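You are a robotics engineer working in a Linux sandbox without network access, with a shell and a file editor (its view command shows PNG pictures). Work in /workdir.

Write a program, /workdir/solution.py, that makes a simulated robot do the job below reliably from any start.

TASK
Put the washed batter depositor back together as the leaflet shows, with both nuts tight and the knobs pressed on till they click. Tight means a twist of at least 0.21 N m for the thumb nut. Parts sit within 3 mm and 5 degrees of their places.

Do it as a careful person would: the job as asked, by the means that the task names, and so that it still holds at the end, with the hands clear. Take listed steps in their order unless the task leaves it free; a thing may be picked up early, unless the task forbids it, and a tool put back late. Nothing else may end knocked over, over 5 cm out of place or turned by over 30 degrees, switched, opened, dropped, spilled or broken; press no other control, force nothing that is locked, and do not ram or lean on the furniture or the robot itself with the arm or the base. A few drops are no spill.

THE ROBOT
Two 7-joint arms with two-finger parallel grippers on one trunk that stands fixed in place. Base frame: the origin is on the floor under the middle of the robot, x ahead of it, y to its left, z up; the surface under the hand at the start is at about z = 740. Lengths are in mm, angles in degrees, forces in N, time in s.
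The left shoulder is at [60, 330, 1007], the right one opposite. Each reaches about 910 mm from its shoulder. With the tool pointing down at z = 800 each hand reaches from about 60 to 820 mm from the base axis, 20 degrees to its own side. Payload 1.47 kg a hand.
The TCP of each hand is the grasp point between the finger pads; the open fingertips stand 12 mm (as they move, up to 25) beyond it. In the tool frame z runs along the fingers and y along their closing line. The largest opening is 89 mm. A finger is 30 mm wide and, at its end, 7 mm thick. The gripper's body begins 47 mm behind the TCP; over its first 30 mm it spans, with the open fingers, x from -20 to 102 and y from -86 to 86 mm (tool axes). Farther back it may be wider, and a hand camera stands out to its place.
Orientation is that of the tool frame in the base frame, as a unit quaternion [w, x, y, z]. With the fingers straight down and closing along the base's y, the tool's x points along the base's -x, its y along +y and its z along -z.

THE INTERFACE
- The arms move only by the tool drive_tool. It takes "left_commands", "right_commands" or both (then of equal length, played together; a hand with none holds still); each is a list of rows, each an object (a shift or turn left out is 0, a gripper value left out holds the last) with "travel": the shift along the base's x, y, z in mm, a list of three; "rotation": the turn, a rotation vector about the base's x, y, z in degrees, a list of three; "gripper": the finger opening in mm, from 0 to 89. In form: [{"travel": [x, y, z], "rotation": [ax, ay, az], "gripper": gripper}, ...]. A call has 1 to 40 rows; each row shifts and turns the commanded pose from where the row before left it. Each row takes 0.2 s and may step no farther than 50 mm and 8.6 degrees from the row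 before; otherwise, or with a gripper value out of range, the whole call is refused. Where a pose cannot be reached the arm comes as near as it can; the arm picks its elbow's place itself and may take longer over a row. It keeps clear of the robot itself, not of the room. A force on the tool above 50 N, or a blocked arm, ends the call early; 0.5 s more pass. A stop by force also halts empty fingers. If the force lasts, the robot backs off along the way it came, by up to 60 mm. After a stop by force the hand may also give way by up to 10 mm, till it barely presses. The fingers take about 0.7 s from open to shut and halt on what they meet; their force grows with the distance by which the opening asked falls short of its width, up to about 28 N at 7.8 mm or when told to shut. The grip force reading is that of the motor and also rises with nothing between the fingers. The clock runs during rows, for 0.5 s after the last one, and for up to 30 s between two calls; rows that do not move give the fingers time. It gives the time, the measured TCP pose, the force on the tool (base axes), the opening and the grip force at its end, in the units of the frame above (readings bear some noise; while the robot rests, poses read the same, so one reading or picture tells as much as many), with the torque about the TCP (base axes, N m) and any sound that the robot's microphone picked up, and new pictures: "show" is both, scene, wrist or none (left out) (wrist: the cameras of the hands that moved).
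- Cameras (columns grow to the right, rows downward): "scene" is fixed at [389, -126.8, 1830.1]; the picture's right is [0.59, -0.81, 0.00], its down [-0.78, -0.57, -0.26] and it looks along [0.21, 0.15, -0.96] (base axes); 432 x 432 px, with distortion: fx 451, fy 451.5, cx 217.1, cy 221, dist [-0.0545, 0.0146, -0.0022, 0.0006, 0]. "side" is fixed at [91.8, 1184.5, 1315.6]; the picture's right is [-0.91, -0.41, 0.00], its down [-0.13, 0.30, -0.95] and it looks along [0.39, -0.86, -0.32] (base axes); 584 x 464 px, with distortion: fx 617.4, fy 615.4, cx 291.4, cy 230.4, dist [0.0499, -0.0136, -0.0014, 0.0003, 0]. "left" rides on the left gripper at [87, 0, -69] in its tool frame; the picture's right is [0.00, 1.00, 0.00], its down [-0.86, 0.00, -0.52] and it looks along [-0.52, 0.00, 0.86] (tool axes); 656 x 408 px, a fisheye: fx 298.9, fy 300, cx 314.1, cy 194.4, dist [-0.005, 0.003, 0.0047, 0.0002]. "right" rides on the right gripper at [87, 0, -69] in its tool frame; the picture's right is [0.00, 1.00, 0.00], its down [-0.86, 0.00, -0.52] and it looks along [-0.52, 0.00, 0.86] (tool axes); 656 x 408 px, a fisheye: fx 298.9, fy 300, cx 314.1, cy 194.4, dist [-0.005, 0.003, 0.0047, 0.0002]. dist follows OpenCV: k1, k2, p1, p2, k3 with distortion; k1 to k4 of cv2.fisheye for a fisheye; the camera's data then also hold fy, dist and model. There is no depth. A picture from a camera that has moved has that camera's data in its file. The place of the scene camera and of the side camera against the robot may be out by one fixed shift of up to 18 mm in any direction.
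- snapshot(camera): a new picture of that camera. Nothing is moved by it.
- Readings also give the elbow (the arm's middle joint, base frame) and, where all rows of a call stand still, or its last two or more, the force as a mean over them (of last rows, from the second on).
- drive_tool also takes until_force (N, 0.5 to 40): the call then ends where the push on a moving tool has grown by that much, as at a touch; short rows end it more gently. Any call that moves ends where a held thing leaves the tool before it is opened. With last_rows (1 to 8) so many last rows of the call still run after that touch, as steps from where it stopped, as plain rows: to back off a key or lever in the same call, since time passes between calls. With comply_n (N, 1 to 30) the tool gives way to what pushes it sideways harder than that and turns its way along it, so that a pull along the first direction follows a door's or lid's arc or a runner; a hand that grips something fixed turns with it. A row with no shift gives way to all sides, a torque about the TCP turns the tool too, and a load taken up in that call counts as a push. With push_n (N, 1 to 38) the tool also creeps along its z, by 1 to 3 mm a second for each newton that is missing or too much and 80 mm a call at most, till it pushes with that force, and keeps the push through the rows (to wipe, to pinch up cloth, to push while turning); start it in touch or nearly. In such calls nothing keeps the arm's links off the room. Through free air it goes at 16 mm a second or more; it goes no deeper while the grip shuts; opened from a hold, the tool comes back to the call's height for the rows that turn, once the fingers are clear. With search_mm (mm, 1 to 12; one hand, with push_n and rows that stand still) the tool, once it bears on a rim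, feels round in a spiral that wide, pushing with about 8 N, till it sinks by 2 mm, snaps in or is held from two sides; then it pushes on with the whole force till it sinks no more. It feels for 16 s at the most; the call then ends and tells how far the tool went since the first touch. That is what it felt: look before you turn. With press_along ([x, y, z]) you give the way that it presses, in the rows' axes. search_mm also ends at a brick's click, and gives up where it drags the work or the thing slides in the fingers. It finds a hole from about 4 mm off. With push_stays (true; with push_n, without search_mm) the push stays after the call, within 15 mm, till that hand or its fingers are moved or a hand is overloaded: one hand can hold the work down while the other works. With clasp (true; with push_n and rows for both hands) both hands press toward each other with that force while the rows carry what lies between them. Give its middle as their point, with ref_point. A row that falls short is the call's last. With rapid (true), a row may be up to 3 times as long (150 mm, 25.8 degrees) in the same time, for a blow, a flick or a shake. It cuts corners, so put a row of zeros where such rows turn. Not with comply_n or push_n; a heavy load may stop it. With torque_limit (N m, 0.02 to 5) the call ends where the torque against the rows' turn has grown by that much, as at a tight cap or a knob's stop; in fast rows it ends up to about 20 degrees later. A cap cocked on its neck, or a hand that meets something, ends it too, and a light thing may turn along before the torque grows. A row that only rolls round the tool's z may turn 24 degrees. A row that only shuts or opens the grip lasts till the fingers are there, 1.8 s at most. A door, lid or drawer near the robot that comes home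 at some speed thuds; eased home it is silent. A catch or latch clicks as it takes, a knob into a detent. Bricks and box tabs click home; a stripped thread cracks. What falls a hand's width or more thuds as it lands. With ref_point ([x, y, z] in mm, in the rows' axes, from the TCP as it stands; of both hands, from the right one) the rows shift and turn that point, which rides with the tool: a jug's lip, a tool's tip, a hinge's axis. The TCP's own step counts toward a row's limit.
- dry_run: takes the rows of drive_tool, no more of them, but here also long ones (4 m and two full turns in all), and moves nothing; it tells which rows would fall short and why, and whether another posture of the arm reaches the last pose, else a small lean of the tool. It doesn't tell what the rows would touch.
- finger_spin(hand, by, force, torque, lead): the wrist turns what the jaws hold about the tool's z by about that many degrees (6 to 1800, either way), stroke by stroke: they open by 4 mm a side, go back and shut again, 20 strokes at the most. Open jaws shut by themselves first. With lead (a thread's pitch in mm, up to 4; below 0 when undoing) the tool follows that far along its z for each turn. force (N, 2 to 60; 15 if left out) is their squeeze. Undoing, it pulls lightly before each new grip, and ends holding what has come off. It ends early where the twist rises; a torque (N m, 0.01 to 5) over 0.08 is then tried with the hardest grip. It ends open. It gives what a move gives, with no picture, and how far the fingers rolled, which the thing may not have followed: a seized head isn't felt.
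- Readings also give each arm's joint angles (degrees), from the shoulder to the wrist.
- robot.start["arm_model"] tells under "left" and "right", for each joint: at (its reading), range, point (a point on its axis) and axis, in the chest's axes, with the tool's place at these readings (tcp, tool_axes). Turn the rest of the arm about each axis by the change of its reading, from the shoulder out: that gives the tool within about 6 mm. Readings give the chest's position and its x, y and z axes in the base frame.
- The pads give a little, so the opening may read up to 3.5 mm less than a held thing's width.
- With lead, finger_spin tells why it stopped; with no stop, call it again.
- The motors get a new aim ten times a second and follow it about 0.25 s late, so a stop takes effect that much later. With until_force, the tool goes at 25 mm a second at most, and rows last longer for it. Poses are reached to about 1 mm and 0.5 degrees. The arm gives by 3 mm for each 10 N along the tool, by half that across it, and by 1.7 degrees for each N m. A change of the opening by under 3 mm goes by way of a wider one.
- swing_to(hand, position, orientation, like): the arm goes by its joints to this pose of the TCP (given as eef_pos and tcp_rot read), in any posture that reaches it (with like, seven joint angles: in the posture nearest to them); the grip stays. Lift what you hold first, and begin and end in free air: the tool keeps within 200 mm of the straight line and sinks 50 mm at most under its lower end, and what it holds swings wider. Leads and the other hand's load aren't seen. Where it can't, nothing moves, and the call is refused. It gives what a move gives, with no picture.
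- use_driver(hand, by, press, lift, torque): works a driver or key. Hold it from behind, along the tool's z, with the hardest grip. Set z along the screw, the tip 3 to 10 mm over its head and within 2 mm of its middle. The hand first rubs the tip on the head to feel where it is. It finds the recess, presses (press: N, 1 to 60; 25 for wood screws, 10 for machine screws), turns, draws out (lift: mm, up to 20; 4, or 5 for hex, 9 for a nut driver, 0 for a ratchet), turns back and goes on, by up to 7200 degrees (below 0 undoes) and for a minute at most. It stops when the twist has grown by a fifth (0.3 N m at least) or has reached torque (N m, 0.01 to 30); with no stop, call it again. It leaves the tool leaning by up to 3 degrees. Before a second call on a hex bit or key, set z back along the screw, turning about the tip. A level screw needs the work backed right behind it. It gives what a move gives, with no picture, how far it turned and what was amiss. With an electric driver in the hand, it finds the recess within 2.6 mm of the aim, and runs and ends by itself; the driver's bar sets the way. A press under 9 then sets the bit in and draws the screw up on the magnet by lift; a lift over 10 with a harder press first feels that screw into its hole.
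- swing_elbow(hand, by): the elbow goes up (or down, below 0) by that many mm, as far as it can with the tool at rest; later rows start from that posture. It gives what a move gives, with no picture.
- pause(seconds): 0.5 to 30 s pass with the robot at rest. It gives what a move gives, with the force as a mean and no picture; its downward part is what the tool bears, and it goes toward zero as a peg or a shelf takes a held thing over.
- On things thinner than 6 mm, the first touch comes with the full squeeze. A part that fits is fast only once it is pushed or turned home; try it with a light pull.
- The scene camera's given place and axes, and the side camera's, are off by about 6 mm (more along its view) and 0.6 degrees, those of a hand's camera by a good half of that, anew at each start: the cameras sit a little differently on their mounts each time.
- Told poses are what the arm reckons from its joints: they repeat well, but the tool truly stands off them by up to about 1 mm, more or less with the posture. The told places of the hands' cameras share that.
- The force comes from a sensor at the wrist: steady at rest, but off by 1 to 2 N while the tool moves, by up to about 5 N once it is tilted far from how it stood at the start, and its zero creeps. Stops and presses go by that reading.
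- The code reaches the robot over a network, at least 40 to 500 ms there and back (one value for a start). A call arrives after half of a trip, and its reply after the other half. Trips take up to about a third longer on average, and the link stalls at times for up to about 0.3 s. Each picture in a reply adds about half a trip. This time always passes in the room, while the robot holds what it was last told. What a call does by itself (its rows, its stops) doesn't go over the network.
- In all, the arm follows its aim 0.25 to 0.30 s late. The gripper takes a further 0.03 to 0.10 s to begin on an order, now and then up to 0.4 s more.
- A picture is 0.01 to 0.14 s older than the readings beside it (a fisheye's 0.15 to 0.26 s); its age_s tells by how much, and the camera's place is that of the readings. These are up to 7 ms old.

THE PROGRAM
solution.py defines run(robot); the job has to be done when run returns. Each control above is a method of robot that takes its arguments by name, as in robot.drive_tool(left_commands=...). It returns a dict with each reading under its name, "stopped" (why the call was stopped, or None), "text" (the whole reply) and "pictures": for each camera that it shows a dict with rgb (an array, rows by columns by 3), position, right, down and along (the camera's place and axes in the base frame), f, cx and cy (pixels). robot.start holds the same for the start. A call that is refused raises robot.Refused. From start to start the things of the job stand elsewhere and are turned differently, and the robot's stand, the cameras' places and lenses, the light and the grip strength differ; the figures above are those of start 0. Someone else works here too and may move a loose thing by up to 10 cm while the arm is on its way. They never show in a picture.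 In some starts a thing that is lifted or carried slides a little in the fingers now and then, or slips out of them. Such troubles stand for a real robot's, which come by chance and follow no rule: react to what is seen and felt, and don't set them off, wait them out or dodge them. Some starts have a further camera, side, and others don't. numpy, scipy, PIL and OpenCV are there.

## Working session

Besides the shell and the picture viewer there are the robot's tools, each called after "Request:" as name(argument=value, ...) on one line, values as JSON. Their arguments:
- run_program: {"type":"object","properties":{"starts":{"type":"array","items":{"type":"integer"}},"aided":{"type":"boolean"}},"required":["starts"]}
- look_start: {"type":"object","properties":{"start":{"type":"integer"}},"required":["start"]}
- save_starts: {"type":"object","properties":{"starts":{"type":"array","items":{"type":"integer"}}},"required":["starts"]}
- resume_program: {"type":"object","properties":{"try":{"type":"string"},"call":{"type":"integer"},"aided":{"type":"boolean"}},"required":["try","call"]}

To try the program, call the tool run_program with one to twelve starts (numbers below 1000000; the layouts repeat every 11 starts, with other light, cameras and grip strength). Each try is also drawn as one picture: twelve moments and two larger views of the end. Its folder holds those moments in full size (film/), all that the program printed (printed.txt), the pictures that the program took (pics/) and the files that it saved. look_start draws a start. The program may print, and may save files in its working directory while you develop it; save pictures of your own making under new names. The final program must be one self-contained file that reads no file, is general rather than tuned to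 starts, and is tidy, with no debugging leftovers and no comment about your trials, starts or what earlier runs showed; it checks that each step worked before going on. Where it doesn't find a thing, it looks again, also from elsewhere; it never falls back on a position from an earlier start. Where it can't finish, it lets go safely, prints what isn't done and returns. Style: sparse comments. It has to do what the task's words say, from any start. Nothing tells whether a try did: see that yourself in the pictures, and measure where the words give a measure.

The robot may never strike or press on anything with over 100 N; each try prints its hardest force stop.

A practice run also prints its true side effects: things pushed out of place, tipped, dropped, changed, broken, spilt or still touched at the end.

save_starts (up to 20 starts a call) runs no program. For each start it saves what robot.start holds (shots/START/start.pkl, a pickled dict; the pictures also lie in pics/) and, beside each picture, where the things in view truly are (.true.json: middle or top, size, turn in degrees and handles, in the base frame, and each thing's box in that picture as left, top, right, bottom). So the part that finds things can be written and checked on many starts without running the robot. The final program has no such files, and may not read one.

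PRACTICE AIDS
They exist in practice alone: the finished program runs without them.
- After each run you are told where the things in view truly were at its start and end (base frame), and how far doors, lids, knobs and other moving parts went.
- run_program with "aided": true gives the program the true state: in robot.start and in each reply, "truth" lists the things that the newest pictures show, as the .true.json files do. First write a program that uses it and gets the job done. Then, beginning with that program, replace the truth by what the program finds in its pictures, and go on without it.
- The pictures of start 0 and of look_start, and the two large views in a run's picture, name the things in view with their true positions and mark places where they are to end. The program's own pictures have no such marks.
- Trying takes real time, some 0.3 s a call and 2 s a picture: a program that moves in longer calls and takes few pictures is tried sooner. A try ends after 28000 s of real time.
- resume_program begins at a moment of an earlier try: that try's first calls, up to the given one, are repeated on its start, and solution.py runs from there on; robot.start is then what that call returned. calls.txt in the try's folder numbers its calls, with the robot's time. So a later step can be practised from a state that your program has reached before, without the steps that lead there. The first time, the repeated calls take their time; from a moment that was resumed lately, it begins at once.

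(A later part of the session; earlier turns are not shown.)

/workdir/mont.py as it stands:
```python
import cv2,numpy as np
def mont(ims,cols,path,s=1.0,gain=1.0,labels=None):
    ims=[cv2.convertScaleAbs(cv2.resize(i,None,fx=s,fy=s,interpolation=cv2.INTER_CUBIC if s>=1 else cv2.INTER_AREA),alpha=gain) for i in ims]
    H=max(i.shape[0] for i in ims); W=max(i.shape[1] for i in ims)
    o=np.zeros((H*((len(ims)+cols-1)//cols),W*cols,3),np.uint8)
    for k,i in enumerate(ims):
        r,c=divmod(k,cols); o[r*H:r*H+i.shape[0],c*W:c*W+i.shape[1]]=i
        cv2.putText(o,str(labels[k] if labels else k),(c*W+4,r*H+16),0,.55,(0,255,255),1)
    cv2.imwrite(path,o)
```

```bash
cd /workdir && cat src/e_plan.py src/f_job.py
```

```text
# ---------------------------------------------------------------- planning

# tool: its pose in the part's frame; lean: that of the part when it is set down; price: of setting it down;
# askew: whether the pads meet the part anyhow
Grip = namedtuple('Grip', 'width tool lean price askew', defaults=(False,))
Plan = namedtuple('Plan', 'cost arm part grip pick opening place slot avoid', defaults=(None, None, None))
BEARINGS = np.array([pose(turn=spin(UP * a)) for a in np.arange(-180.0, 180.0, 7.5)])
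HALF_TURN = BEARINGS[0]
LIFT = 95.0


def hand_points(opening, step=3.5):
    fingers, body = gripper_boxes(opening)
    return (np.vstack([skin(box, step if i % 4 < 2 else 2 * step) for i, box in enumerate(fingers)]),
            np.vstack([skin(box, 3.2 * step) for box in body]))


def sunk(heights, tools, points):
    """For each tool pose, how deep the points lie under the tops of things."""
    world = points @ tools[:, :3, :3].transpose(0, 2, 1) + tools[:, None, :3, 3]
    return (heights[cell_of(world)] - world[..., 2]).max(1)


def grown(heights, by):
    return cv2.dilate(heights, disc(2 * by / CELL))


def strain(arm, tools, rise):
    """Rates tool poses, and the same poses higher up, for the arm's reach and the room for its elbow."""
    cost, psi = np.zeros(len(tools)), np.degrees(np.arctan2(tools[:, 0, 1], -tools[:, 1, 1]))
    for T in (tools, raised(tools, rise)):
        far, bearing, wrist, elbow = arm.reaches(T)
        roll = abs(wrap(psi - bearing))
        bend = np.degrees(np.arccos((unit(wrist - elbow) * T[:, :3, 2]).sum(1)))
        cost += np.maximum(far - 615, 0) / 25 + np.maximum(far - 636, 0) / 4 + np.maximum(roll - 110, 0) / 50 + np.maximum(30 - bend, 0) / 20
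        cost[(far > REACH) | (far < 290) | (roll > 152)] = np.inf
        cost[np.maximum(arm.sign * elbow[:, 1], arm.sign * wrist[:, 1]) > arm.elbow_limit + 25] = np.inf
        for point in (T[:, :3, 3], wrist):
            cost[np.linalg.norm((point - arm.other.rest[:3, 3])[:, :2], axis=1) < 240] = np.inf
    return cost


class Space:
    """Rates tool poses for how crowded the hand would be and how hard the arm would find them."""

    def __init__(self, heights, margin=0.0):
        heights = heights + np.float32(margin * (heights > TABLE + 1))
        self.maps = [grown(heights, by) for by in (0, 2, 4, 8, 14)]
        self.wide = cv2.dilate(heights, np.ones((51, 51), np.uint8))

    def rate(self, arm, tools, opening, rise):
        cost = strain(arm, tools, rise)
        _, _, wrist, elbow = arm.reaches(tools)
        for point in (wrist, 0.7 * wrist + 0.3 * elbow):
            cost[self.wide[cell_of(point)] > point[:, 2] - 65] = np.inf
        fingers, body = hand_points(opening) if np.isfinite(cost).any() else (None, None)
        for points, lower, prices in ((fingers, 0, (100, 6, 2, 0.6, 0.2)), (body, 5, (100, 100, 20, 3, 0.6))):
            close = np.nonzero(cost < 100)[0]
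            for heights, price in list(zip(self.maps, prices))[::-1]:
                close = close[sunk(heights, tools[close], points) > -lower] if len(close) else close
                cost[close] += price
        return cost

    def blind(self, tools, target):
        """Whether something stands between the camera and the target as the hand comes down."""
        eyes = (raised(tools, 30) @ CAMERA_MOUNT)[:, :3, 3]
        line = target + (eyes[:, None] - target) * np.linspace(0.15, 0.9, 16)[:, None]
        return (self.maps[2][cell_of(line)] > line[..., 2]).any(1)


def grips(part, level):
    """The grips worth trying on a part as it lies, each with its tool poses and a price for the tool's tilt."""
    kind, spec, lean = part.kind, part.spec, lean_of(part.T)
    if not part.fallen:
        at = apply(part.T, UP * spec.grip)
        stances = part.T @ BEARINGS[[0, 24]] if kind in FLAT else pose(at - UP * spec.grip) @ BEARINGS
        for tilt in range(-12, 43, 6):
            limits = [(tilt, spec.grip - spec.floor), (tilt, max(at[2] - level, 4))]
            tool = hold(kind, spec.width, spec.grip, tilt, limits)
            if tool is not None:
                yield Grip(spec.width, tool, 0, 16 if kind == 'nozzle' else 7), stances @ tool, abs(tilt) / 15 + (tilt < 0)
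        return
    width, height = FALLEN_GRIPS[kind]
    at, axis = apply(part.T, UP * height), part.T[:3, 2]
    if lean > 155:
        lies = [(180, pose(at + UP * height, spin([0, 180, 0])) @ BEARINGS)]
        targets = [(90, 20), (104, 23)]
    else:
        T = pose(part.T[:3, 3], spin(UP * np.degrees(np.arctan2(axis[1], axis[0]))) @ spin([0, lean, 0]))
        lies = [(lean, T[None]), (-lean, (T @ HALF_TURN)[None])]
        targets = [(0, 16 if kind == 'nozzle' else 7), (lean, 26)] + [(9, 10), (17, 14)] * (kind != 'nozzle')
    body = hand_points(width, 8)[1]
    for before, stances in lies:
        for tilt in range(-30, 61, 6):
            for after, price in [(sign * a, price) for a, price in targets for sign in ((1, -1) if a else (1,))]:
                own, rest = tilt + before, part.shape.resting(0, after)
                then, room = wrap(own - after), apply(rest, UP * height)[2] - spec.floor * (kind == 'nozzle' and not after)
                tool = hold(kind, width, height, own, [(tilt, at[2] - level), (then, room)]) if -50 < then < 81 else None
                if tool is not None and apply(rest @ tool, body)[:, 2].min() > 7:
                    awkward = sum(max(t - 40, 0) / 12 + max(-t, 0) / 14 for t in (tilt, then))
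                    yield Grip(width, tool, after, price), stances @ tool, awkward


def catches(part, level):
    """Grips from any side that merely get hold of a lying part, to bring it out of a tight spot."""
    lean, axis = lean_of(part.T), part.T[:3, 2]
    bearing = np.degrees(np.arctan2(axis[1], axis[0]))
    T = pose(part.T[:3, 3], spin(UP * bearing) @ spin([0, lean, 0]))
    surface = apply(T, np.vstack([np.linspace(solid[:40], solid[-40:], 12).reshape(-1, 3) for solid in part.shape.bulk]))
    swept = np.vstack([surface - UP * by for by in (0, 10, 20, 30)])
    for height, depth in CATCHES[part.kind]:
        at = apply(T, UP * height)
        for turn in range(0, 360, 15) if depth > 0 else (90, 270):
            for tilt in range(-32, 57, 8):
                R, side = tool_axes(bearing + turn, tilt), -np.sign(tilt) * 7 * (depth > 0)
                tip = at + R @ [-side, 0, depth]
                tip[2] = max(tip[2], level + 1.5 + 15.3 * abs(R[2, 0]))
                local = (swept - tip) @ R
                across = local[(abs(local[:, 0]) < 17) & (local[:, 2] < 0.5), 1]
                if len(across) and np.ptp(across) < 78:
                    width, askew = np.ptp(across), abs(np.sin(np.radians(2 * turn)))
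                    tool = pose(tip + R @ [0, (across.min() + across.max()) / 2, -fingertip(min(width, part.spec.width))], R)
                    yield Grip(width, np.linalg.inv(T) @ tool, lean, 22, True), tool[None], 6 * askew + abs(tilt) / 20


def seat_of(arm, kind, slot):
    return arm.frame @ pose((0, slot, SPECS[kind].seat))


def placing(space, arm, kind, grip, T, fitting):
    """The cheapest tool pose that sets a part down as in the pose T, however turned."""
    spec, at = SPECS[kind], T[:3, 3] * [1, 1, 0]
    tools = (T @ BEARINGS[[0, 24]] if kind in FLAT else pose(at) @ BEARINGS @ pose(-at) @ T) @ grip.tool
    low = raised(tools, spec.entry if fitting and kind == 'ring' else 0.5)
    cost = space.rate(arm, low, grip.width + 7, spec.entry + 4 if fitting else 30)
    if fitting and kind == 'nut':
        cost += abs(wrap(np.degrees(np.arctan2(tools[:, 0, 1], -tools[:, 1, 1])) - arm.reaches(tools)[1] - 100)) / 10
    return cost.min(), tools[cost.argmin()]


def picks(space, arms, part, ways):
    """Plans, as yet without a place, for those of the grips that the hands have room for."""
    for arm in arms:
        for grip, tools, awkward in ways(part, arm.frame[2, 3]):
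            extra = 0.3 * np.linalg.norm(tools[:, :3, :3] - arm.tool[:3, :3], axis=(1, 2)) + 3 * space.blind(tools, part.at)
            best = (np.inf,)
            for gap, price in ((11, 0.0), (6, 0.8)):
                if best[0] > 2:
                    cost = space.rate(arm, tools, grip.width + gap, LIFT) + extra + price
                    best = min(best, (cost.min(), grip.width + gap, cost.argmin()))
            if best[0] < 60:
                yield Plan(best[0] + awkward + 0.5 * arm.parked, arm, part, grip, tools[best[2]], best[1])


def plans(heights, arms, part, slots):
    """Ways to bring a part to one of the slots, or else to a free spot that is yet to be chosen."""
    taking, setting, out = Space(heights, 4), Space(heights), []
    upright = next(grip for grip, _, awkward in grips(Part(part.kind, pose(UP * TABLE)), TABLE) if not awkward)
    later = min([placing(setting, arm, part.kind, upright, seat_of(arm, part.kind, slot), True)[0] for arm in arms for slot in slots] + [20 * len(slots)])
    options = list(picks(taking, arms, part, grips))
    if part.fallen and (part.misses > 1 or min([plan.cost + plan.grip.price for plan in options], default=99) > 30):
        options += picks(setting, arms, part, catches)
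    for plan in options:
        arm, grip, cost = plan.arm, plan.grip, plan.cost + 4 * part.misses + 5 * max(0, 1.3 - part.score)
        direct = not grip.lean and (part.kind == 'nozzle' or not part.fallen)
        if direct and np.degrees(np.arccos(-grip.tool[2, 2])) < part.spec.tilt + 1:
            for slot in slots:
                price, place = placing(setting, arm, part.kind, grip, seat_of(arm, part.kind, slot), True)
                out.append(plan._replace(cost=cost + price, place=place, slot=slot))
        if part.kind not in FLAT:
            out.append(plan._replace(cost=cost + grip.price + later + 4 * part.relays))
    return [plan for plan in out if plan.cost < 90 + 4 * (part.misses + part.relays)]


def leftover(options, chosen, slots):
    """What it would cost to bring the other parts to the slots that the chosen plan leaves."""
    parts, slots = list({plan.part for plan in options} - {chosen.part}), [s for s in slots if s != chosen.slot]
    costs = np.full((len(parts), len(slots)), 30.0)
    for plan in options:
        for i, slot in enumerate(slots):
            if plan.part in parts and plan.slot in (slot, None):
                costs[parts.index(plan.part), i] = min(costs[parts.index(plan.part), i], plan.cost)
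    return costs[linear_sum_assignment(costs)].sum()


def detour(arm, heights, start, goal, points):
    """The corners of a way that keeps a load low and over bare mat as far as may be."""
    coarse = cv2.dilate(heights, np.ones((5, 5), np.uint8))[::5, ::5] - TABLE
    spread = np.vstack([points @ T[:3, :3].T for T in (start, goal)])
    radius, above = np.hypot(*spread[:, :2].T), spread[:, 2] - spread[:, 2].min()
    floor = np.max([cv2.dilate(coarse, disc((r + 40) / 5)) - above[radius >= r].min() for r in np.arange(0, radius.max(), 22)], 0)
    price = 1 + floor / 25 + 3 * (cv2.dilate(coarse, disc(9)) > 1)
    ends, spots = np.array([start[:2, 3], goal[:2, 3]]), block(np.arange(420, 830, 30), np.arange(-600, 661, 30), [0])[:, :2]
    far = np.linalg.norm(spots - arm.shoulder[:2], axis=1)
    usable = (far > 380) & (far < np.linalg.norm(ends - arm.shoulder[:2], axis=1).max())
    usable &= np.linalg.norm(spots - arm.other.rest[:2, 3], axis=1) > 260
    usable &= np.linalg.norm(spots[:, None] - ends, axis=2).sum(1) < np.linalg.norm(ends[1] - ends[0]) + 300
    spots = np.vstack([ends, spots[usable]])
    legs = spots - spots[:, None]
    i, j = cell_of(spots[:, None, None] + legs[:, :, None] * np.linspace(0.02, 0.98, 25)[:, None])
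    lengths = np.linalg.norm(legs, axis=2)
    cost = price[i // 5, j // 5].mean(2) * lengths + 40 * (lengths > 0)
    first, second = np.unravel_index((cost[0][:, None] + cost + cost[1]).argmin(), cost.shape)
    return spots[list(dict.fromkeys([0, first, second, 1]))]


def route(arm, heights, start, goal, points, low=False):
    """Rows from over the start to over the goal that keep the points, given in the tool frame, above everything.

    They run straight and level; or low, so that a load that slips does not fall far."""
    wide, close = grown(heights, 22), grown(heights, 6)
    corners = detour(arm, heights, start, goal, points) if low else np.array([start[:2, 3], goal[:2, 3]])
    line, gone = arm.sweep([start, goal], 10), np.r_[0, np.cumsum(np.linalg.norm(np.diff(corners, axis=0), axis=1))]
    turns = [start] + [line[int(len(line) * part / (gone[-1] + 1))] for part in gone[1:-1]] + [goal]
    keys = [pose((*corner, TABLE), T[:3, :3]) for corner, T in zip(corners, turns)]
    flat = keys[:1] + arm.sweep(keys, 20)
    apart = abs(np.arange(len(flat))[:, None] - np.arange(len(flat)))
    need = np.zeros(len(flat))
    need[[0, -1]] = (start[2, 3] - TABLE, goal[2, 3] - TABLE) if low else min(start[2, 3], goal[2, 3]) - TABLE
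    while need.max() < 480:
        need = (need - 18 * low * np.maximum(apart - 1, 0)).max(1)
        poses = np.array([arm.drawn_in(raised(T, by)) for T, by in zip(flat, need)])
        lack = sunk(wide, poses, points) + 18
        if lack.max() < 0:
            legs = np.array(arm.sweep([start, poses[0]], 20) + arm.sweep([poses[-1], goal], 20))
            if sunk(close, legs, points).max() <= max(sunk(close, np.array([start, goal]), points).max(), -5) + 2:
                return list(poses) if low else [poses[0]] + arm.sweep([poses[0], poses[-1]])
            lack[[0, -1]] = 20
        need += np.clip(lack + 3, 0, 45)
    return None


# ---------------------------------------------------------------- getting about and looking round

# held: the part's pose in the tool frame; seen: that pose as the camera made it out; width: that of the grip
Load = namedtuple('Load', 'part grip held seen width')


class Robot:
    """The two arms and what they know of the room."""

    def __init__(self, robot):
        self.robot, self.last = robot, robot.start
        self.arms = (Arm(self, 'right'), Arm(self, 'left'))
        self.room, self.views, self.load, self.busy = None, [], None, None

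    def outline(self, opening, part=None, held=None):
        points = hand_points(opening, 8)
        return np.vstack(points + (apply(held, part.shape.all_points),) if part else points)

    def travel(self, arm, goal, opening=None):
        """Takes the tool to the goal over the top of things, with the other arm out of the way."""
        if self.busy not in (None, arm):
            self.park()
        self.busy, start, step = arm, arm.tool, 25 if self.load else 40
        if np.linalg.norm((goal - start)[:2, 3]) > 8 or np.linalg.norm((goal - start)[:3, :3]) > 0.1:
            part, held = (self.load.part, self.load.held) if self.load else (None, None)
            points = self.outline(max(arm.width, opening or 0), part, held)
            poses = route(arm, self.room.heights(part), start, goal, points, low=bool(part))
            if poses is None:
                raise Trouble('no clear way')
            arm.glide(poses[0], step)
            arm.follow(poses[1:])
        if opening and opening != arm.opening:
            arm.grip(opening)
        arm.glide(goal, step)

    def park(self):
        arm = self.busy
        self.travel(arm, arm.rest)
        if np.abs(arm.reading('joint angles') - REST_JOINTS).max() > 45:
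            arm.swing_to(REST_JOINTS)
        arm.parked, self.busy = True, None

    def look(self, arm):
        view = arm.look()
        self.room.carve(view)
        return view

    def vantage(self, spot, arms=None):
        """An arm, and a pose of its tool, from which the camera looks down on a spot."""
        heights, points = grown(self.room.heights(), 26), self.outline(89)
        for back in range(40, 260, 20):
            for arm in sorted(arms or self.arms, key=lambda arm: -arm.sign * spot[1]):
                way = unit((spot - arm.shoulder) * [1, 1, 0])
                for height in (235, 290):
                    T = pose((*(spot - back * way)[:2], TABLE + height), tool_axes(np.degrees(np.arctan2(way[1], way[0])), 31))
                    if strain(arm, T[None], 0)[0] < 0.6 and sunk(heights, T[None], points)[0] < -20:
                        return arm, T
        return None, None

    def look_down(self, spot, arms=None):
        """A view of the spot from above, in a list that is empty if the hand can't get there."""
        arm, T = self.vantage(np.array([*spot[:2], TABLE]), arms)
        if arm is None:
            return []
        try:
            self.travel(arm, T, 89)
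        except Trouble:
            return []
        return [self.look(arm)]

    def seek(self, kind, near):
        """Looks over the mat, outward from a point, till enough parts of the kind are known."""
        spots = block((400, 590, 790), np.arange(self.room.sides[0] + 110, self.room.sides[1] - 50, 190), [TABLE])
        views = []
        for spot in [near] + sorted(spots, key=lambda spot: np.linalg.norm((spot - near)[:2])):
            if not self.room.missing(kind):
                return
            view = self.look_down(spot)
            views = views[-2:] + view
            self.room.notice(view)
            if view and self.room.missing(kind):
                self.room.notice_aloft(kind, view)
            if kind in FLAT and self.room.missing(kind) and len(views) > 1:
                self.room.notice_flat(kind, views, (REST_TOP, 0))
            log('  seek', kind, spot[:2], [(p.at, round(lean_of(p.T)), round(p.score, 2)) for p in self.room.loose(kind)])
        for part in self.room.loose(kind):
            part.misses = 0

    def free_spots(self, near, heights):
        """Places on the mat with room round them, the roomiest and nearest to a point first."""
        room = cv2.distanceTransform(np.uint8(heights < TABLE + 1), cv2.DIST_L2, 5) * CELL
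        spots = block(np.arange(380, 640, 10.0), np.arange(-420, 421, 10.0), [0.0])
        worth = np.minimum(room[cell_of(spots)], 110) - 0.15 * np.linalg.norm(spots[:, :2] - near, axis=1)
        best = []
        for spot in spots[np.argsort(-worth)]:
            if room[cell_of(spot)] > 40 and len(best) < 30 and all(np.linalg.norm(spot - other) > 35 for other in best):
                best.append(spot)
        return best

    def find_frame(self):
        found = [fit(FRAME_EDGES, T, self.views, SLIDE_AND_TURN, (12, 8, 5, 4))
                 for view in self.views for yaw in (0, -6, 6, -12, 12, -18, 18)
                 for _, T in search(view, FRAME, FRAME.resting(TABLE + 6.9, 0, yaw), (440, 860, -400, 400), 0.45)[:3]]
        T, match = max(found, key=lambda f: f[1], default=(None, 0))
        log('frame', [(round(m, 2), T[:2, 3]) for T, m in sorted(found, key=lambda f: -f[1])[:3]])
        return T if match > 0.4 else None

    def rechart(self, frame):
        self.room = Room(frame)
        for view in self.views:
            self.room.carve(view)
        self.room.chart()
        for arm, edge in zip(self.arms, self.room.sides):
            arm.elbow_limit = max(arm.sign * edge - 140, 335)
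            arm.rest[1, 3] = arm.sign * np.clip(arm.sign * edge - 200, 270, 330)

    def feel_table(self, arm):
        """Touches the mat at a free spot. Gives its height, and views of the fingers over it."""
        def over(spot, height):
            return pose(spot + UP * (TABLE + height), tool_axes(arm.reaches(pose(spot + UP * 800, tool_axes(0, 0)))[1], 0))

        space = Space(self.room.heights())
        spots = [spot for spot in self.free_spots((560, self.room.frame[1, 3] + arm.sign * 120), space.maps[0])
                 if space.rate(arm, over(spot, 27)[None], 30, 170)[0] < 0.5]
        for spot in spots[:4]:
            self.travel(arm, over(spot, 190))
            views = []
            for opening in (89, 60, 30):
                arm.grip(opening)
                views.append(self.look(arm))
            if views[0].has('mat', circle(32, TABLE, *spot[:2])).mean() < 0.7:
                continue
            arm.glide(over(spot, 48))
            touched = arm.shift(-UP * 36, 1.2, until_force=3)
            level = arm.tool[2, 3] - fingertip(arm.width)
            log('level', level)
            arm.shift(UP * 130)
            if touched and abs(level - TABLE) < 8:
                return level, views
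        raise Trouble('the table was not found')

    def set_up(self, arm):
        """Finds how the arm's camera sits, and where the frame and the table are for this arm."""
        s, (x, y) = arm.sign, self.room.frame[:2, 3]
        own = s * np.clip(s * y, -30, 400)
        for higher in (0, 25, -15):
            views = []
            for at, psi, tilt in (((x - 135, own + s * 50, 1000), -s * 150, 0), ((x - 110, own + s * 40, 985), -s * 100, 10),
                                  ((x - 45, own + s * 40, 980), -s * 45, 30), ((x - 25, own, 965), 0, 31),
                                  ((x - 60, own + s * 20, 950), s * 80, 0)):
                self.travel(arm, pose(at + UP * higher, tool_axes(psi, tilt)), 89)
                views.append(self.look(arm))
            self.room.chart()
            others = [self.views[self.arms.index(arm)]]
            for spot in ((x + 130, y + s * 110), (x + 50, y + s * 340)):
                others += self.look_down(spot, [arm])
                self.room.chart()
            start = self.room.frame.copy()
            start[2, 3], fingers = self.feel_table(arm)
            arm.fix, arm.frame, agree = calibrate(start, views, fingers)
            log('cal', arm.fix[:3, 3], arm.frame[:3, 3], turn_of(arm.frame[:3, :3])[2], agree)
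            if agree > 0.75:
                for view in others:
                    view.mount(arm.fix)
                    view.mask_hand()
                self.views += views + others[1:] + fingers[:1]
                return
        raise Trouble('the frame could not be measured')

    def survey(self):
        self.views = [View(self.last['pictures'][arm.side], arm.width) for arm in self.arms]
        frame = self.find_frame()
        for arm in self.arms:
            if frame is None:
                arm.glide(pose(arm.tool[:3, 3] + [110, 0, 0], tool_axes(180, -20)))
                self.views.append(arm.look())
                frame = self.find_frame()
        if frame is None:
            raise Trouble('the frame was not found')
        self.rechart(frame)
        self.busy = self.arms[1]
        for arm in self.arms:
            self.set_up(arm)
        self.rechart(self.arms[0].frame)
        self.room.notice(self.views)
        for kind in FLAT:
            self.room.notice_flat(kind, self.views)
```

```bash
cd /workdir && cat src/g_job.py dev.py
```

```text
# ---------------------------------------------------------------- the job

NUT_TORQUE = 0.3


def squared(part, tool):
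    """A part's pose in the tool frame once the pads have centred and squared it."""
    H = np.linalg.inv(tool) @ part.T
    grip, axis = apply(H, UP * part.spec.grip) * [1, 0, 1], unit(H[:3, 2] * [1, 0, 1])
    x = np.array([0, np.sign(H[1, 0]), 0.0]) if part.kind in FLAT else np.cross([0, -1.0, 0], axis)
    return pose(grip - axis * part.spec.grip, np.column_stack([x, np.cross(axis, x), axis]))


def apart(shape, A, B):
    return np.linalg.norm(apply(A, shape.all_points) - apply(B, shape.all_points), axis=1).max()


def in_hand(part, view, held, sideways):
    """Measures a held part's pose in the tool frame. Gives it and the share of its edges that agree."""
    y = view.tool[:3, 1]
    moves = np.array([np.r_[UP, 0, 0, 0], np.r_[0, 0, 0, y], np.r_[sideways * np.cross(y, UP), 0, 0, 0], np.r_[0.3 * y, 0, 0, 0]])
    shape = ALL_ROUND.get(part.kind, part.shape.face) if part.fallen else part.shape.face
    T, match = fit(shape, view.tool @ held, [view], moves, (3.5, 2, 1, 0.5), stiff=1.0)
    return np.linalg.inv(view.tool) @ T, match


class Job(Robot):
    # ---- choosing

    def choose(self, parts, slots, avoid=None, wanted=lambda plan: True):
        """The cheapest plan that can be carried out for one of the parts, or None."""
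        maps = {part: self.room.heights(part) for part in parts}
        options = [plan for part in parts for plan in plans(maps[part], self.arms, part, slots)]

        def rank(plan):
            return plan.cost + 0.8 * leftover(options, plan, slots) - 2 * (plan.part.at[0] > self.room.frame[0, 3])

        for plan in sorted(filter(wanted, options), key=rank)[:30]:
            heights = maps[plan.part]
            if plan.slot is None:
                plan = plan._replace(place=self.parking(plan.arm, plan.part, plan.grip, heights, slots, avoid), avoid=avoid)
            if plan.place is None:
                continue
            arm, start, goal = plan.arm, raised(plan.pick, 30), raised(plan.place, plan.part.spec.entry + 18)
            poses = route(arm, heights, start, goal, self.outline(plan.grip.width, plan.part, np.linalg.inv(plan.grip.tool)), True)
            if poses and arm.can(arm.sweep([arm.tool, raised(plan.pick, LIFT), plan.pick], 60) + poses[::2] + [plan.place]):
                log('plan', plan.part.kind, plan.part.at, round(lean_of(plan.part.T)), arm.side, plan.cost, np.array(tool_angles(plan.pick)), plan.opening, plan.slot, np.array(tool_angles(plan.place)), plan.grip.lean, plan.place[:2, 3] if plan.slot is None else '')
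                return plan
        return None

    def parking(self, arm, part, grip, heights, slots=(), avoid=None):
        """A tool pose that sets a part down on the mat, in reach of an arm that also reaches the slots."""
        def reached(other, at):
            return strain(other, pose(at) @ BEARINGS @ pose(turn=tool_axes(0, 0)), LIFT).min() < 1.5

        space, level = Space(heights), arm.frame[2, 3]
        takers = [a for a in self.arms if any(reached(a, seat_of(a, part.kind, s)[:3, 3]) for s in slots)] or self.arms
        for spot in self.free_spots((520, 0), heights):
            useless = not part.fallen and np.linalg.norm((spot - part.at)[:2]) < 30
            if useless or avoid is not None and np.linalg.norm((spot - avoid)[:2]) < 130:
                continue
            if any(reached(other, spot + UP * level) for other in takers):
                cost, place = placing(space, arm, part.kind, grip, pose(spot) @ part.shape.resting(level, grip.lean), False)
                if cost < 4:
                    return place
        return None

    def make_room(self, part):
        """A plan that moves a neighbour away from a part that can't be taken, or None."""
        room = self.room
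        near = sorted((p for p in room.loose() if p is not part and p.kind not in FLAT), key=part.distance)
        near = [p for p in near if part.distance(p) < 130 + part.shape.radius]
        for gone in [[p] for p in near] + [near]:
            if gone and plans(room.heights(part, [p for p in room.parts if p not in gone]), self.arms, part, part.spec.slots):
                plan = self.choose(gone, (), part.at)
                if plan:
                    return plan
        return None

    def way_to(self, parts, slots):
        """A plan for one of the parts; failing that after a closer look, one that makes room for it."""
        plan = self.choose(parts, slots)
        for part in parts:
            if plan is None:
                views = [view for side in (-45, 45) for view in self.look_down(part.at + [0, side, 0])]
                self.room.notice(views, zone_round(part.at, 160))
                for same in filter(part.clashes, self.room.loose(part.kind)):
                    plan = plan or self.choose([same], slots) or self.make_room(same)
        return plan

    def walled_in(self):
        """A plan that brings forward a part that the growing depositor would make hard to take, or None."""
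        order = list(SPECS)
        for part in self.room.loose():
            x, y, _ = apply(np.linalg.inv(self.room.frame), part.at)
            if part.kind in FLAT + ('nozzle',) or part.misses or part.relays or x < -130 or abs(y) > 240:
                continue
            before = order[:order.index(part.kind)]
            then = [Part(k, seat_of(self.arms[0], k, s), slot=s) for k in before for s in SPECS[k].slots]
            then += [Part(part.kind, seat_of(self.arms[0], part.kind, s), slot=s) for s in part.spec.slots[1:]]
            then += [p for p in self.room.loose() if p.kind not in before]
            later = min([plan.cost for plan in plans(self.room.heights(part, then), self.arms, part, part.spec.slots)], default=99)
            plan = self.way_to([part], ()) if later > 40 else self.choose([part], ()) if later > 11 else None
            if plan and plan.cost < later - 3:
                log('  walled in', later)
                return plan
        return None

    # ---- taking

    def sight(self, arm, part, views):
        """Measures a loose part's pose. Gives it and the share of its edges that agree."""
        shape, T = part.form, part.T
        views = [self.room.suited(view, part.kind) if part.fallen else view for view in views]
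        lowest = part.points[:, 2].min() - arm.frame[2, 3]
        for level in (0, REST_TOP):
            if abs(lowest - level) < 2.5:
                T = raised(T, level - lowest)
        T, match = fit(shape, T, views, part.moves, (6, 3, 1.5, 0.7))
        across = unit(np.cross(UP + [0.01, 0, 0], T[:3, 2]))
        turns = np.eye(3) if part.kind in FLAT else [across, np.cross(across, T[:3, 2])]
        moves = np.vstack([np.eye(6)[:3], np.hstack([np.zeros_like(turns), turns])])
        free, better = fit(shape, T, views, moves, (5, 3, 1.5, 0.7), stiff=0.3)
        log('  sight', len(views), T[:3, 3], match, 'free', free[:3, 3], lean_of(free), better)
        if len(views) > 1 and better > match + (0.03 if part.fallen else 0.2):
            return free, better
        return T, max(match, better - 0.1)

    def approach(self, plan):
        """Looks at the part from above. Gives the view and the part as it is now known."""
        arm, part = plan.arm, plan.part
        self.travel(arm, raised(plan.pick, LIFT), plan.opening)
        view = self.look(arm)
        self.room.notice([view], zone_round(part.at, 160))
        same = [p for p in self.room.loose(part.kind) if p.clashes(part)]
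        if same:
            T, match = self.sight(arm, same[0], [view])
            if match > 0.45:
                same[0].T, same[0].score = T, 1 + match
                return view, same[0]
            same[0].misses, same[0].score = same[0].misses + 1 + (match < 0.3), 1.0
        raise Trouble('it is not where it was')

    def take(self, plan, slots):
        arm = plan.arm
        first, part = self.approach(plan)
        part.misses += 1
        plan = self.choose(self.room.loose(part.kind) if slots else [part], slots, plan.avoid, lambda p: (p.arm, p.part) == (arm, part))
        if plan is None:
            raise Trouble('there is no room for the fingers')
        tips = apply(plan.pick, block((-15, 15), [0], [fingertip(plan.opening)]))[:, 2].min()
        hover = part.points[:, 2].max() + 12 - tips
        self.travel(arm, raised(plan.pick, LIFT if apart(part.shape, plan.pick, raised(arm.tool, -LIFT)) > 10 else hover), plan.opening)
        arm.glide(raised(plan.pick, hover))
        pick, second = plan.pick, arm.look()
        T, match = self.sight(arm, part, [first, second])
        if match > 0.45 and fit(part.form, T, [second], reaches=(1,))[1] > 0.35:
            moved = T @ np.linalg.inv(part.T)
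            pick = moved @ pick if part.fallen or part.kind in FLAT else pose(apply(moved, part.at) - part.at) @ pick
            part.T = T
        elif part.gone(second) or not Space(self.room.heights(part)).blind(pick[None], part.at)[0]:
            raise Trouble('it has moved')
        arm.settle(raised(pick, hover), 0.7)
        if arm.shift(-UP * (hover - 3.5), 5, until_force=5):
            raise Trouble('the fingers met something')
        if part.kind == 'ring':
            arm.shift(-UP * 12, 1.2, until_force=2.5)
        else:
            arm.settle(pick, 0.7)
        arm.grip(0 if plan.grip.askew else plan.grip.width - (3 if part.kind == 'ring' else 12 if part.fallen else 9))
        log('  grip', part.kind, arm.width, arm.reading('grasp_force'), (arm.tool - pick)[:3, 3])
        if not arm.opening + 1.3 < arm.width < plan.grip.width + 2.5:
            raise Trouble('the grip missed')
        view = arm.look()
        held = np.linalg.inv(view.tool) @ part.T if plan.grip.askew else squared(part, view.tool)
        seen, match = in_hand(part, view, held, 1.0)
        log('  in hand', apply(seen, part.shape.middle) - apply(held, part.shape.middle), turn_of(seen[:3, :3] @ held[:3, :3].T)[1], match)
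        self.load = Load(part, plan.grip, seen if match > 0.6 and apart(part.shape, seen, held) > 3 else held, seen, arm.width)
        self.room.vacate(part)
        for slot in slots:
            if part.kind in FASTENERS and not part.fallen and np.linalg.norm((seat_of(arm, part.kind, slot) - part.T)[:2, 3]) < 4:
                return plan._replace(slot=slot, place=None)
        if arm.rise(30, 8, until_force=15):
            raise Trouble('it is stuck')
        part.misses -= 1
        return plan

    def check_load(self, arm):
        """Makes sure that the part is still held, and follows it if it has slid in the fingers."""
        part, _, held, before, width = self.load
        view = arm.look()
        if arm.width < arm.opening + 1:
            raise Trouble('it slipped from the fingers')
        narrow, down = arm.width < width - 5, -view.tool[2, :3]
        slides = [(by, *in_hand(part, view, pose(down * by) @ before, 0.3)) for by in np.arange(0, 17, 4) + 16 * narrow]
        _, seen, match = max(slides, key=lambda slide: slide[2] - 0.006 * slide[0])
        log('  in hand', apply(seen, part.shape.middle) - apply(before, part.shape.middle), turn_of(seen[:3, :3] @ before[:3, :3].T)[1], match)
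        if narrow or match > 0.48 and apart(part.shape, seen, before) > 2.5:
            log('  SLID')
            self.load = self.load._replace(held=seen @ np.linalg.inv(before) @ held, seen=seen, width=arm.width)
        if narrow:
            arm.grip(arm.width - 9)
            raise Trouble('it has slid too far')

    # ---- setting down and fitting

    def release(self, arm, T, slot):
        part = self.load.part
        self.load, part.T, part.slot, part.score = None, T, slot, 1.3
        arm.grip(max(arm.width, part.spec.width) + 7)
        arm.rise(45)

    def set_down(self, arm, place):
        part = self.load.part
        self.travel(arm, raised(place, 30))
        self.check_load(arm)
        gap = apply(arm.tool @ self.load.held, part.shape.all_points)[:, 2].min() - arm.frame[2, 3]
        if not arm.shift(-UP * max(gap - 7, 0), 4, until_force=4):
            arm.shift(-UP * 22, 1.3, until_force=3)
        T = arm.tool @ self.load.held
        if part.kind not in FLAT and lean_of(T) < 25:
            T = pose((*T[:2, 3], arm.frame[2, 3]))
        part.relays += 1
        self.release(arm, T, None)
        self.room.notice([self.look(arm)], zone_round(part.at, 120))

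    def lower(self, arm, goal, force=6.0):
        """Lowers the load to its place, feeling for it if need be. Tells whether it got there."""
        arm.shift(-UP * max((arm.tool - goal)[2, 3] + 6, 2), 1.5, until_force=force)
        log('  lowered', (arm.tool - goal)[:3, 3], arm.reading('wrist_force'))
        if (arm.tool - goal)[2, 3] > 2.5:
            arm.drive([{}], push_n=10, search_mm=4, press_along=[0, 0, -1])
            log('  searched', (arm.tool - goal)[:3, 3], arm.reading('wrist_force'))
        return (arm.tool - goal)[2, 3] < 2.5

    def drop_in(self, arm, goal):
        """The ring is let go at the rim of the nozzle's cup, where the fingers can't follow."""
        arm.shift(-UP * 10, 1.2, until_force=3)
        log('  lowered', (arm.tool - goal)[:3, 3], arm.reading('wrist_force'))
        return True

    def press_on(self, arm, goal):
        arm.clicked = False
        arm.shift(-UP * ((arm.tool - goal)[2, 3] + 7), 1.5, until_force=6)
        log('  lowered', (arm.tool - goal)[:3, 3], arm.reading('wrist_force'))
        if not arm.clicked and (arm.tool - goal)[2, 3] > 8:
            arm.drive([{}], push_n=10, search_mm=4, press_along=[0, 0, -1])
        for force in (12, 20):
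            if not arm.clicked and (arm.tool - goal)[2, 3] < 8:
                arm.shift(-UP * 15, 1.0, until_force=force)
                log('  pressed', (arm.tool - goal)[:3, 3], arm.reading('wrist_force'))
        return arm.clicked or (arm.tool - goal)[2, 3] < 1

    def screw_on(self, arm, goal):
        """Starts the thread with a half turn, tries it with a pull, and spins the nut down till it is tight."""
        if not self.lower(arm, raised(goal, 8), 4):
            return False
        rows = int(np.clip((arm.limits[6, 1] - 20 - arm.reading('joint angles')[6]) / 15, 1, 12))
        arm.drive([dict(rotation=[0, 0, -15])] * rows, push_n=4, press_along=[0, 0, -1], torque_limit=0.3)
        low = arm.tool[2, 3]
        log('  turned', (arm.tool - goal)[:3, 3], arm.reading('torque'))
        arm.shift(UP * 7, 0.7, until_force=7)
        log('  pulled', (arm.tool - goal)[:3, 3], arm.reading('wrist_force'))
        if arm.tool[2, 3] > low + 2.5:
            return False
        arm.drive([{}], push_n=1, press_along=[0, 0, -1])
        for _ in range(7):
            self.last = self.robot.finger_spin(hand=arm.side, by=1800, lead=1.25, torque=NUT_TORQUE)
            log('  spun', (arm.tool - goal)[:3, 3], self.last['stopped'])
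            if self.last['stopped']:
                break
        if 'torque' not in (self.last['stopped'] or ''):
            raise Trouble('the nut did not tighten')
        return True

    def fit_in(self, plan):
        """Brings the load to its slot and makes it fast. A plan with no place has it on the slot already."""
        arm, part = plan.arm, plan.part
        seat, planned = seat_of(arm, part.kind, plan.slot), (arm.tool if plan.place is None else plan.place) @ self.load.held
        if part.kind in FLAT:
            seat = seat if seat[:3, 0] @ planned[:3, 0] > 0 else seat @ HALF_TURN
        else:
            seat = pose(seat[:3, 3], spin(UP * np.degrees(np.arctan2(planned[1, 0], planned[0, 0]))))
        way = {'ring': self.drop_in, 'nut': self.screw_on, 'knob': self.press_on}.get(part.kind, self.lower)
        for attempt in range(3):
            if attempt or plan.place is not None:
                self.travel(arm, raised(seat @ np.linalg.inv(self.load.held), part.spec.entry + 18))
                self.check_load(arm)
                start = raised(seat @ np.linalg.inv(self.load.held), part.spec.entry + 4)
                arm.glide(start)
                arm.settle(start)
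            goal = seat @ np.linalg.inv(self.load.held)
            if way(arm, goal):
                self.release(arm, seat, plan.slot)
                return self.confirm(arm, part)
            if arm.rise(part.spec.entry + 18 - (arm.tool - goal)[2, 3], 4, until_force=25):
                raise Trouble('it is stuck')
        raise Trouble('it does not go into its place')

    def confirm(self, arm, part):
        """Looks whether a part that was let go sits at its seat."""
        def home(views):
            T = self.room.in_slot(part.kind, part.T, views) if views else None
            return T is not None and abs((T - part.T)[2, 3]) < 2.5

        if not home([arm.look()]) and not home(self.look_down(part.at)):
            self.room.parts.remove(part)
            self.room.toppled.add(part.kind)
            raise Trouble('it does not sit in its place')

    # ---- the whole

    def recover(self, kind):
        """Gets the hand free and empty after trouble, and looks at what is there now."""
        arm, load = self.busy, self.load
        if arm is None:
            return
        where, self.last = arm.tool[:3, 3], self.robot.pause(seconds=2)
        if load and arm.opening + 1 < arm.width < load.grip.width + 2.5:
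            arm.rise(25, 6, until_force=20)
            place = self.parking(arm, load.part, load.grip, self.room.heights(load.part))
            if place is not None:
                return self.set_down(arm, place)
        if load:
            self.load = None
            self.room.parts.remove(load.part)
            self.room.toppled.add(load.part.kind)
        if arm.width < 80:
            arm.grip(arm.width + 8)
        arm.rise(np.clip(TABLE + 160 - where[2], 10, 90), until_force=15)
        self.room.notice([self.look(arm)], zone_round(where, 200))
        self.seek(load.part.kind if load else kind, where)

    def advance(self, kind):
        """Does the next thing toward fitting a part of this kind."""
        slots = self.room.open_slots(kind)
        if all(p.misses > 1 for p in self.room.loose(kind)):
            self.seek(kind, self.room.frame[:3, 3] + [120, 0, 0])
        plan = self.walled_in() if len(slots) == len(SPECS[kind].slots) else None
        plan = plan or self.way_to(self.room.loose(kind), slots)
        if plan is None:
            raise Trouble('it was not found, or there is no way to take it')
        plan = self.take(plan, slots if plan.part.kind == kind else ())
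        if plan.slot is None:
            self.set_down(plan.arm, plan.place)
        else:
            self.fit_in(plan)

    def assemble(self):
        for kind in SPECS:
            if self.room.missing(kind):
                self.seek(kind, self.room.frame[:3, 3] + [120, 0, 0])
        for kind in SPECS:
            tries = 0
            while self.room.open_slots(kind):
                checkpoint(self, kind)
                left = len(self.room.open_slots(kind))
                try:
                    self.advance(kind)
                except Trouble as trouble:
                    log('TROUBLE', trouble)
                    for _ in range(3):
                        try:
                            self.recover(kind)
                            break
                        except Trouble as again:
                            log('TROUBLE again', again)
                tries = 0 if len(self.room.open_slots(kind)) < left else tries + 1
                if tries > 12:
                    raise Trouble(f'a {kind} could not be fitted')
        self.park()


# ---- dev harness
import pickle as _pk, sys as _sys, traceback as _tb, time as _tm
class _Rec:
    def __init__(s, robot):
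        s.r, s.start, s.Refused, s.n, s.f = robot, robot.start, robot.Refused, 0, open('rec.pkl', 'wb')
        s.keep('start', {}, robot.start)
    def keep(s, name, kw, r):
        if isinstance(r, dict):
            r = dict(r); r['pictures'] = {c: dict(p, rgb=cv2.imencode('.png', p['rgb'], [cv2.IMWRITE_PNG_COMPRESSION, 1])[1]) for c, p in (r.get('pictures') or {}).items()}
        _pk.dump((name, kw, r), s.f); s.f.flush()
    job, fate = None, (None, 0)
    def inject(s, kw):
        job = s.job
        if job and job.last['clock'] > CAP: raise SystemExit
        if not (DROPS and job and job.load and len(kw) == 1): return False
        rows = list(kw.values())[0]
        if len(rows) < 8: return False
        key = (id(job.load.part), job.load.part.T.tobytes())
        if s.fate[0] != key:
            rng = np.random.default_rng(int(abs(job.load.part.T[:3, 3].sum()) * 1000))
            drops = job.load.part.__dict__.get('drops', 0)
            p = DROPS.get(job.load.part.kind, 0) * (s.count.get(job.load.part.kind, 0) < 2) * (not job.load.part.fallen)
            s.fate = (key, int(rng.uniform(0.1, 1) * len(rows)) if rng.random() < p else -1)
        k = s.fate[1]
        if k < 0: return False
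        s.fate = (key, -1); s.count[job.load.part.kind] = s.count.get(job.load.part.kind, 0) + 1
        arm = job.busy; rows[:] = (rows + [{}] * 4)[:k + 3] + [{}, dict(gripper=arm.opening)]; rows[:] = rows[:40]; k = len(rows) - 5
        rows[k] = dict(rows[k], gripper=min(arm.width + 12, 89)); rows[-1] = dict(gripper=arm.opening)
        log('DROP', job.load.part.kind, k)
        return True
    count = {}
    def __getattr__(s, name):
        def call(**kw):
            s.n += 1
            fake = name == 'drive_tool' and s.inject(kw)
            try:
                r = getattr(s.r, name)(**kw)
                if fake: r = dict(r, stopped='INJECTED: the held thing left the tool')
            except s.Refused as e:
                s.keep(name, kw, str(e)); log('REFUSED', name, e); raise
            s.keep(name, kw, r)
            h = kw.get('hand') or ('left' if 'left_commands' in kw else 'right')
            if h + '_eef_pos' in r:
                rows = kw.get(h + '_commands') or []
                extra = [l for l in r['text'].split('\n') if l and not l.startswith(('left', 'right', 'chest', 'clock'))]
                o = {k: v for k, v in kw.items() if not k.endswith('commands') and k not in ('hand', 'position', 'orientation', 'like')}
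                log('   ', name[:5], h[0], len(rows), o or '', r[h + '_eef_pos'], 'F', r[h + '_wrist_force'], 'w', r[h + '_width'], r[h + '_grasp_force'], 'E', int(r[h + '_elbow'][1]), r['stopped'] or '', extra or '')
            return r
        return call
_LOG = [None, None]
def log(*a):
    if _LOG[0] is None: _LOG[0] = open('log.txt', 'w')
    with np.printoptions(precision=2, suppress=True, linewidth=200):
        print(_LOG[1].n if _LOG[1] else 0, *[round(float(x), 2) if isinstance(x, (float, np.floating)) else x for x in a], file=_LOG[0]); _LOG[0].flush()
def recorded(robot):
    _LOG[1] = _Rec(robot); return _LOG[1]

_STOP = [None]
def _dump(o):
    d = dict(o.__dict__)
    for k in ('robot', 'last'): d.pop(k, None)
    return d
def checkpoint(job, kind):
    import types
    arms = [{k: v for k, v in a.__dict__.items() if k not in ('robot', 'job')} for a in job.arms]
    room = {k: v for k, v in job.room.__dict__.items() if k not in ('voxels', 'parts')}
    parts = [{k: v for k, v in p.__dict__.items() if k not in ('shape', 'spec')} for p in job.room.parts]
    rest = {k: v for k, v in job.__dict__.items() if k not in ('robot', 'last', 'arms', 'room', 'views', 'load', 'busy')}
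    views = [dict(w.__dict__, plain=None, image=np.uint8(np.clip(w.image * 80, 0, 255))) for w in job.views]
    import gzip
    n = _LOG[1].n
    _pk.dump((arms, room, parts, rest, job.arms.index(job.busy) if job.busy else None, job.robot.start['arm_model']), gzip.open('state_%d.pkl' % n, 'wb', 1))
    if not _STOP[0] or _STOP[0] != [id(w) for w in job.views]:
        _STOP[0] = [id(w) for w in job.views]; _pk.dump(views, gzip.open('views_%d.pkl' % n, 'wb', 1))
    log('CHECKPOINT', kind, len(job.room.open_slots(kind)), job.last['clock'])
    if UNTIL == kind: raise SystemExit
def restore(robot, run, n):
    import gzip, glob
    arms, room, parts, rest, busy, model = _pk.load(gzip.open('/workdir/runs/%s/state_%d.pkl' % (run, n)))
    job = Job.__new__(Job); job.__dict__.update(rest); job.robot = robot; job.last = robot.start; job.load = None
    robot.start.setdefault('arm_model', model)
    job.arms = tuple(Arm.__new__(Arm) for a in arms)
    for a, d in zip(job.arms, arms): a.__dict__.update(d); a.robot = robot; a.job = job
    job.room = Room(room['frame']); job.room.__dict__.update(room)
    for d in parts:
        p = Part(d['kind'], d['T']); p.__dict__.update(d); job.room.parts.append(p)
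    job.busy = None if busy is None else job.arms[busy]
    k = max(m for m in (int(f.split('_')[-1][:-4]) for f in glob.glob('/workdir/runs/%s/views_*.pkl' % run)) if m <= n)
    job.views = []
    for d in _pk.load(gzip.open('/workdir/runs/%s/views_%d.pkl' % (run, k))):
        w = View.__new__(View); w.__dict__.update(d); w.image = np.float32(w.image) / 80; w.plain = None; job.views.append(w)
    return job
def run(robot):
    robot = recorded(robot); t0 = _tm.process_time()
    try:
        if RESUME:
            robot.n = RESUME[1]; job = restore(robot, *RESUME)
        else:
            job = Job(robot); job.survey()
        robot.job = job
        job.assemble()
    except SystemExit: log('exit')
    except Exception: log(_tb.format_exc()); print(_tb.format_exc()[-100:])
    log('cpu', _tm.process_time() - t0)
```

```bash
cd /workdir && cat off.py lib.py ed.py S L C; cat w3.py; ls; ls runs | tail -30
```

```text
from u1 import *
import types,json
from w1 import truth
G=globals()
exec(open('dev.py').read().split('def restore')[1].split('def run(')[0].join(['def restore','']),G); _pk=pickle
NAMES={'nozzle':'nozzle','seal ring':'ring','barrel':'barrel','piston':'piston','knob':'knob','clamp plate':'plate','push bar':'bar'}
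class Fake:
    class Refused(Exception): pass
    def __init__(s,start): s.start=start
def load(run,n=None):
    ns=sorted(int(f.split('_')[-1][:-4]) for f in glob.glob(f'runs/{run}/state_*.pkl')); n=ns[0] if n is None else n
    R=records(run); n0=int(open(f'runs/{run}/log.txt').readline().split()[0]); n0=n0 if n0>5 else 0
    job=restore(Fake(dict(R[n-n0][2],**{k:v for k,v in R[0][2].items() if k in('arm_model',)})),run,n)
    job.room.__dict__.setdefault('rails',np.zeros(CELLS,bool))
    return job
def compare(job,s):
    left=list(job.room.loose()); out=[]
    for t in truth(s):
        k=NAMES[t['name']]; c=np.array(t['centre'])
        m=[p for p in left if p.kind==k and np.linalg.norm((p.at-c)[:2])<14]
        if not m: out.append(f'MISSING {k} {c} tilt {t["tilt"]}'); continue
        left.remove(m[0]); e=np.linalg.norm((m[0].at-c)[:2])
        if e>3.5 or abs(lean_of(m[0].T)-t['tilt'])>8 or m[0].score<1.3: out.append(f'{k} e={e:.1f} lean {lean_of(m[0].T):.0f}/{t["tilt"]} s={m[0].score:.2f}')
    out+=[f'+{p.kind} {p.at.round()[:2]} {lean_of(p.T):.0f} {p.score:.2f}' for p in left]
    return '; '.join(out)
class Replay:
    class Refused(Exception): pass
    def __init__(s,run,n):
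        s.R=records(run); s.n=n; s.start=dict(s.R[n][2],arm_model=s.R[0][2]['arm_model'])
    def __getattr__(s,name):
        def call(**kw):
            s.n+=1; nm,k,r=s.R[s.n]
            if nm!=name or ('show' in kw)!=('show' in k): raise SystemExit(f'diverged at {s.n}')
            if isinstance(r,str): raise s.Refused(r)
            return decoded(r)
        return call
def before(run,call): return max(n for n in (int(f.split('_')[-1][:-4]) for f in glob.glob(f'runs/{run}/state_*.pkl')) if n<call)
def replay(run,call):
    n=before(run,call); return restore(Replay(run,n),run,n)
import glob
exec('\n'.join(open(f).read() for f in sorted(glob.glob('/workdir/'+__import__('os').environ.get('SRC','src')+'/[a-y]_*.py'))))
import pickle,time,sys
def log(*a): print(*a)
def checkpoint(*a): pass
from mont import mont
np.set_printoptions(precision=2,suppress=True,linewidth=170)
def bgr(v,gain=130): return np.uint8(np.clip(v.image[...,::-1]*gain,0,255))
def draw(im,v,shape,T,col=(0,255,255),s=1,n=120):
    P,N=shape.outline(T,v.eye,n)
    for p in v.project(P): cv2.circle(im,tuple(np.int32(np.round((p+.5)*s-.5))),0 if s<2 else 1,col,-1)
def classes(v):
    o=np.zeros(v.image.shape)
    for k,c in dict(red=(0,0,255),yellow=(0,255,255),teal=(0,200,0),white=(255,255,255),dark=(160,0,160),mat=(120,60,0)).items(): o+=v.maps[k][...,None]/255*c
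    return np.uint8(np.clip(o,0,255)*(.4+.6*v.clear[...,None]))
def records(run):
    f=open(f'/workdir/runs/{run}/rec.pkl','rb'); out=[]
    while True:
        try: n,kw,r=pickle.load(f)
        except EOFError: return out
        out.append((n,kw,r))
def decoded(r):
    if not isinstance(r,dict): return r
    r=dict(r); r['pictures']={c:dict(p,rgb=cv2.imdecode(p['rgb'],1)) for c,p in r['pictures'].items()}; return r
def views(run,side=None,fix={}):
    out=[]
    for i,(n,kw,r) in enumerate(records(run)):
        if isinstance(r,dict):
            for c in r['pictures']:
                if c in('left','right') and side in(None,c):
                    v=View(decoded(r)['pictures'][c],r[c+'_width'],fix.get(c,np.eye(4))); v.side=c; v.call=i; v.r=r; out.append(v)
    return out
def sub(f,a,b,n=1):
    f='/workdir/'+f; s=open(f).read(); assert s.count(a)>=1,(f,a); open(f,'w').write(s.replace(a,b) if n==0 else s.replace(a,b,n))
def between(f,a,b,new):
    f='/workdir/'+f; s=open(f).read(); i=s.index(a); j=s.index(b,i+1) if b else len(s); open(f,'w').write(s[:i]+new+s[j:])
#!/bin/bash
# S runprefix: troubles of each run in a batch
for r in runs/$1*; do echo "== $r $(tail -1 $r/log.txt)"; grep "TROUBLE\|SLID\|REFUSED\|Error\|searched\|pressed" $r/log.txt | cut -c1-${3:-90} | head -${2:-14}; done
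#!/bin/bash
# L run [n]: brief log
r=$(ls -d runs/$1* | tail -1)
grep -v "^[0-9]*     \|^  \|flat \[\|^$" $r/log.txt | cut -c1-170 | tail -${2:-60}
#!/bin/bash
# C run from to: all lines for calls from..to
r=$(ls -d runs/$1* | tail -1)
awk -v a=$2 -v b=${3:-99999} '$1+0>=a && $1+0<=b' $r/log.txt | sed -e 's/the force on the tool changed by as much as was asked; the commanded pose now lies on the row.s line, as far along as the tool got/TOUCH/g' -e 's/\["stopped in row[^"]*TOUCH"\]//' | cut -c1-330
from off import *
for s in map(int,sys.argv[2:]):
    job=load(glob.glob(f'runs/0[12][80]_start{s}')[-1][5:]); t=time.time(); room=job.room
    room.parts=[]; room.rails[:]=0; room.chart()
    if sys.argv[1]=='all': room.toppled=set(SPECS)
    room.notice(job.views); t1=time.time()-t
    r=compare(job,s%11) if s<11 else ' '.join(f'{k}:'+','.join(f'{p.score:.2f}'+'L'*int(p.fallen) for p in room.loose(k)) for k in SPECS if k not in FLAT)
    print(s,round(t1),len(room.toppled),'; '.join(x for x in r.split('; ') if 'plate' not in x and 'bar ' not in x),flush=True)
C
L
P.py
S
Z.py
ba.pkl
ba.py
ba2.py
ba3.py
build.sh
cam.py
dev.py
e1.py
e2.py
ed.py
ik.py
lib.py
lib0.py
m.py
mont.py
off.py
ortho.py
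pics
runs
shots
solution.py
src
src_020
src_021
src_022
src_old
start0
sw.py
t1.py
t2.py
t3.py
t4.py
t5.py
t6.py
t7.py
t8.py
t9.py
u1.py
u10.py
u2.py
u3.py
u4.py
u5.py
u6.py
u7.py
u8.py
u9.py
up.py
v
vert.py
w1.py
w10.py
w11.py
w12.py
w13.py
w14.py
w15.py
w16.py
w17.py
w18.py
w19.py
w2.py
w3.py
w4.py
w5.py
w6.py
w7.py
w8.py
w9.py
x_hand.py
018_start9
019_start2
020_start22
020_start23
020_start25
020_start26
020_start27
020_start29
020_start30
020_start31
021_start33
021_start34
021_start35
021_start36
021_start37
021_start38
021_start39
021_start41
021_start42
021_start43
022_start44
022_start45
022_start46
022_start47
022_start48
022_start49
022_start50
022_start51
022_start52
022_start54
```

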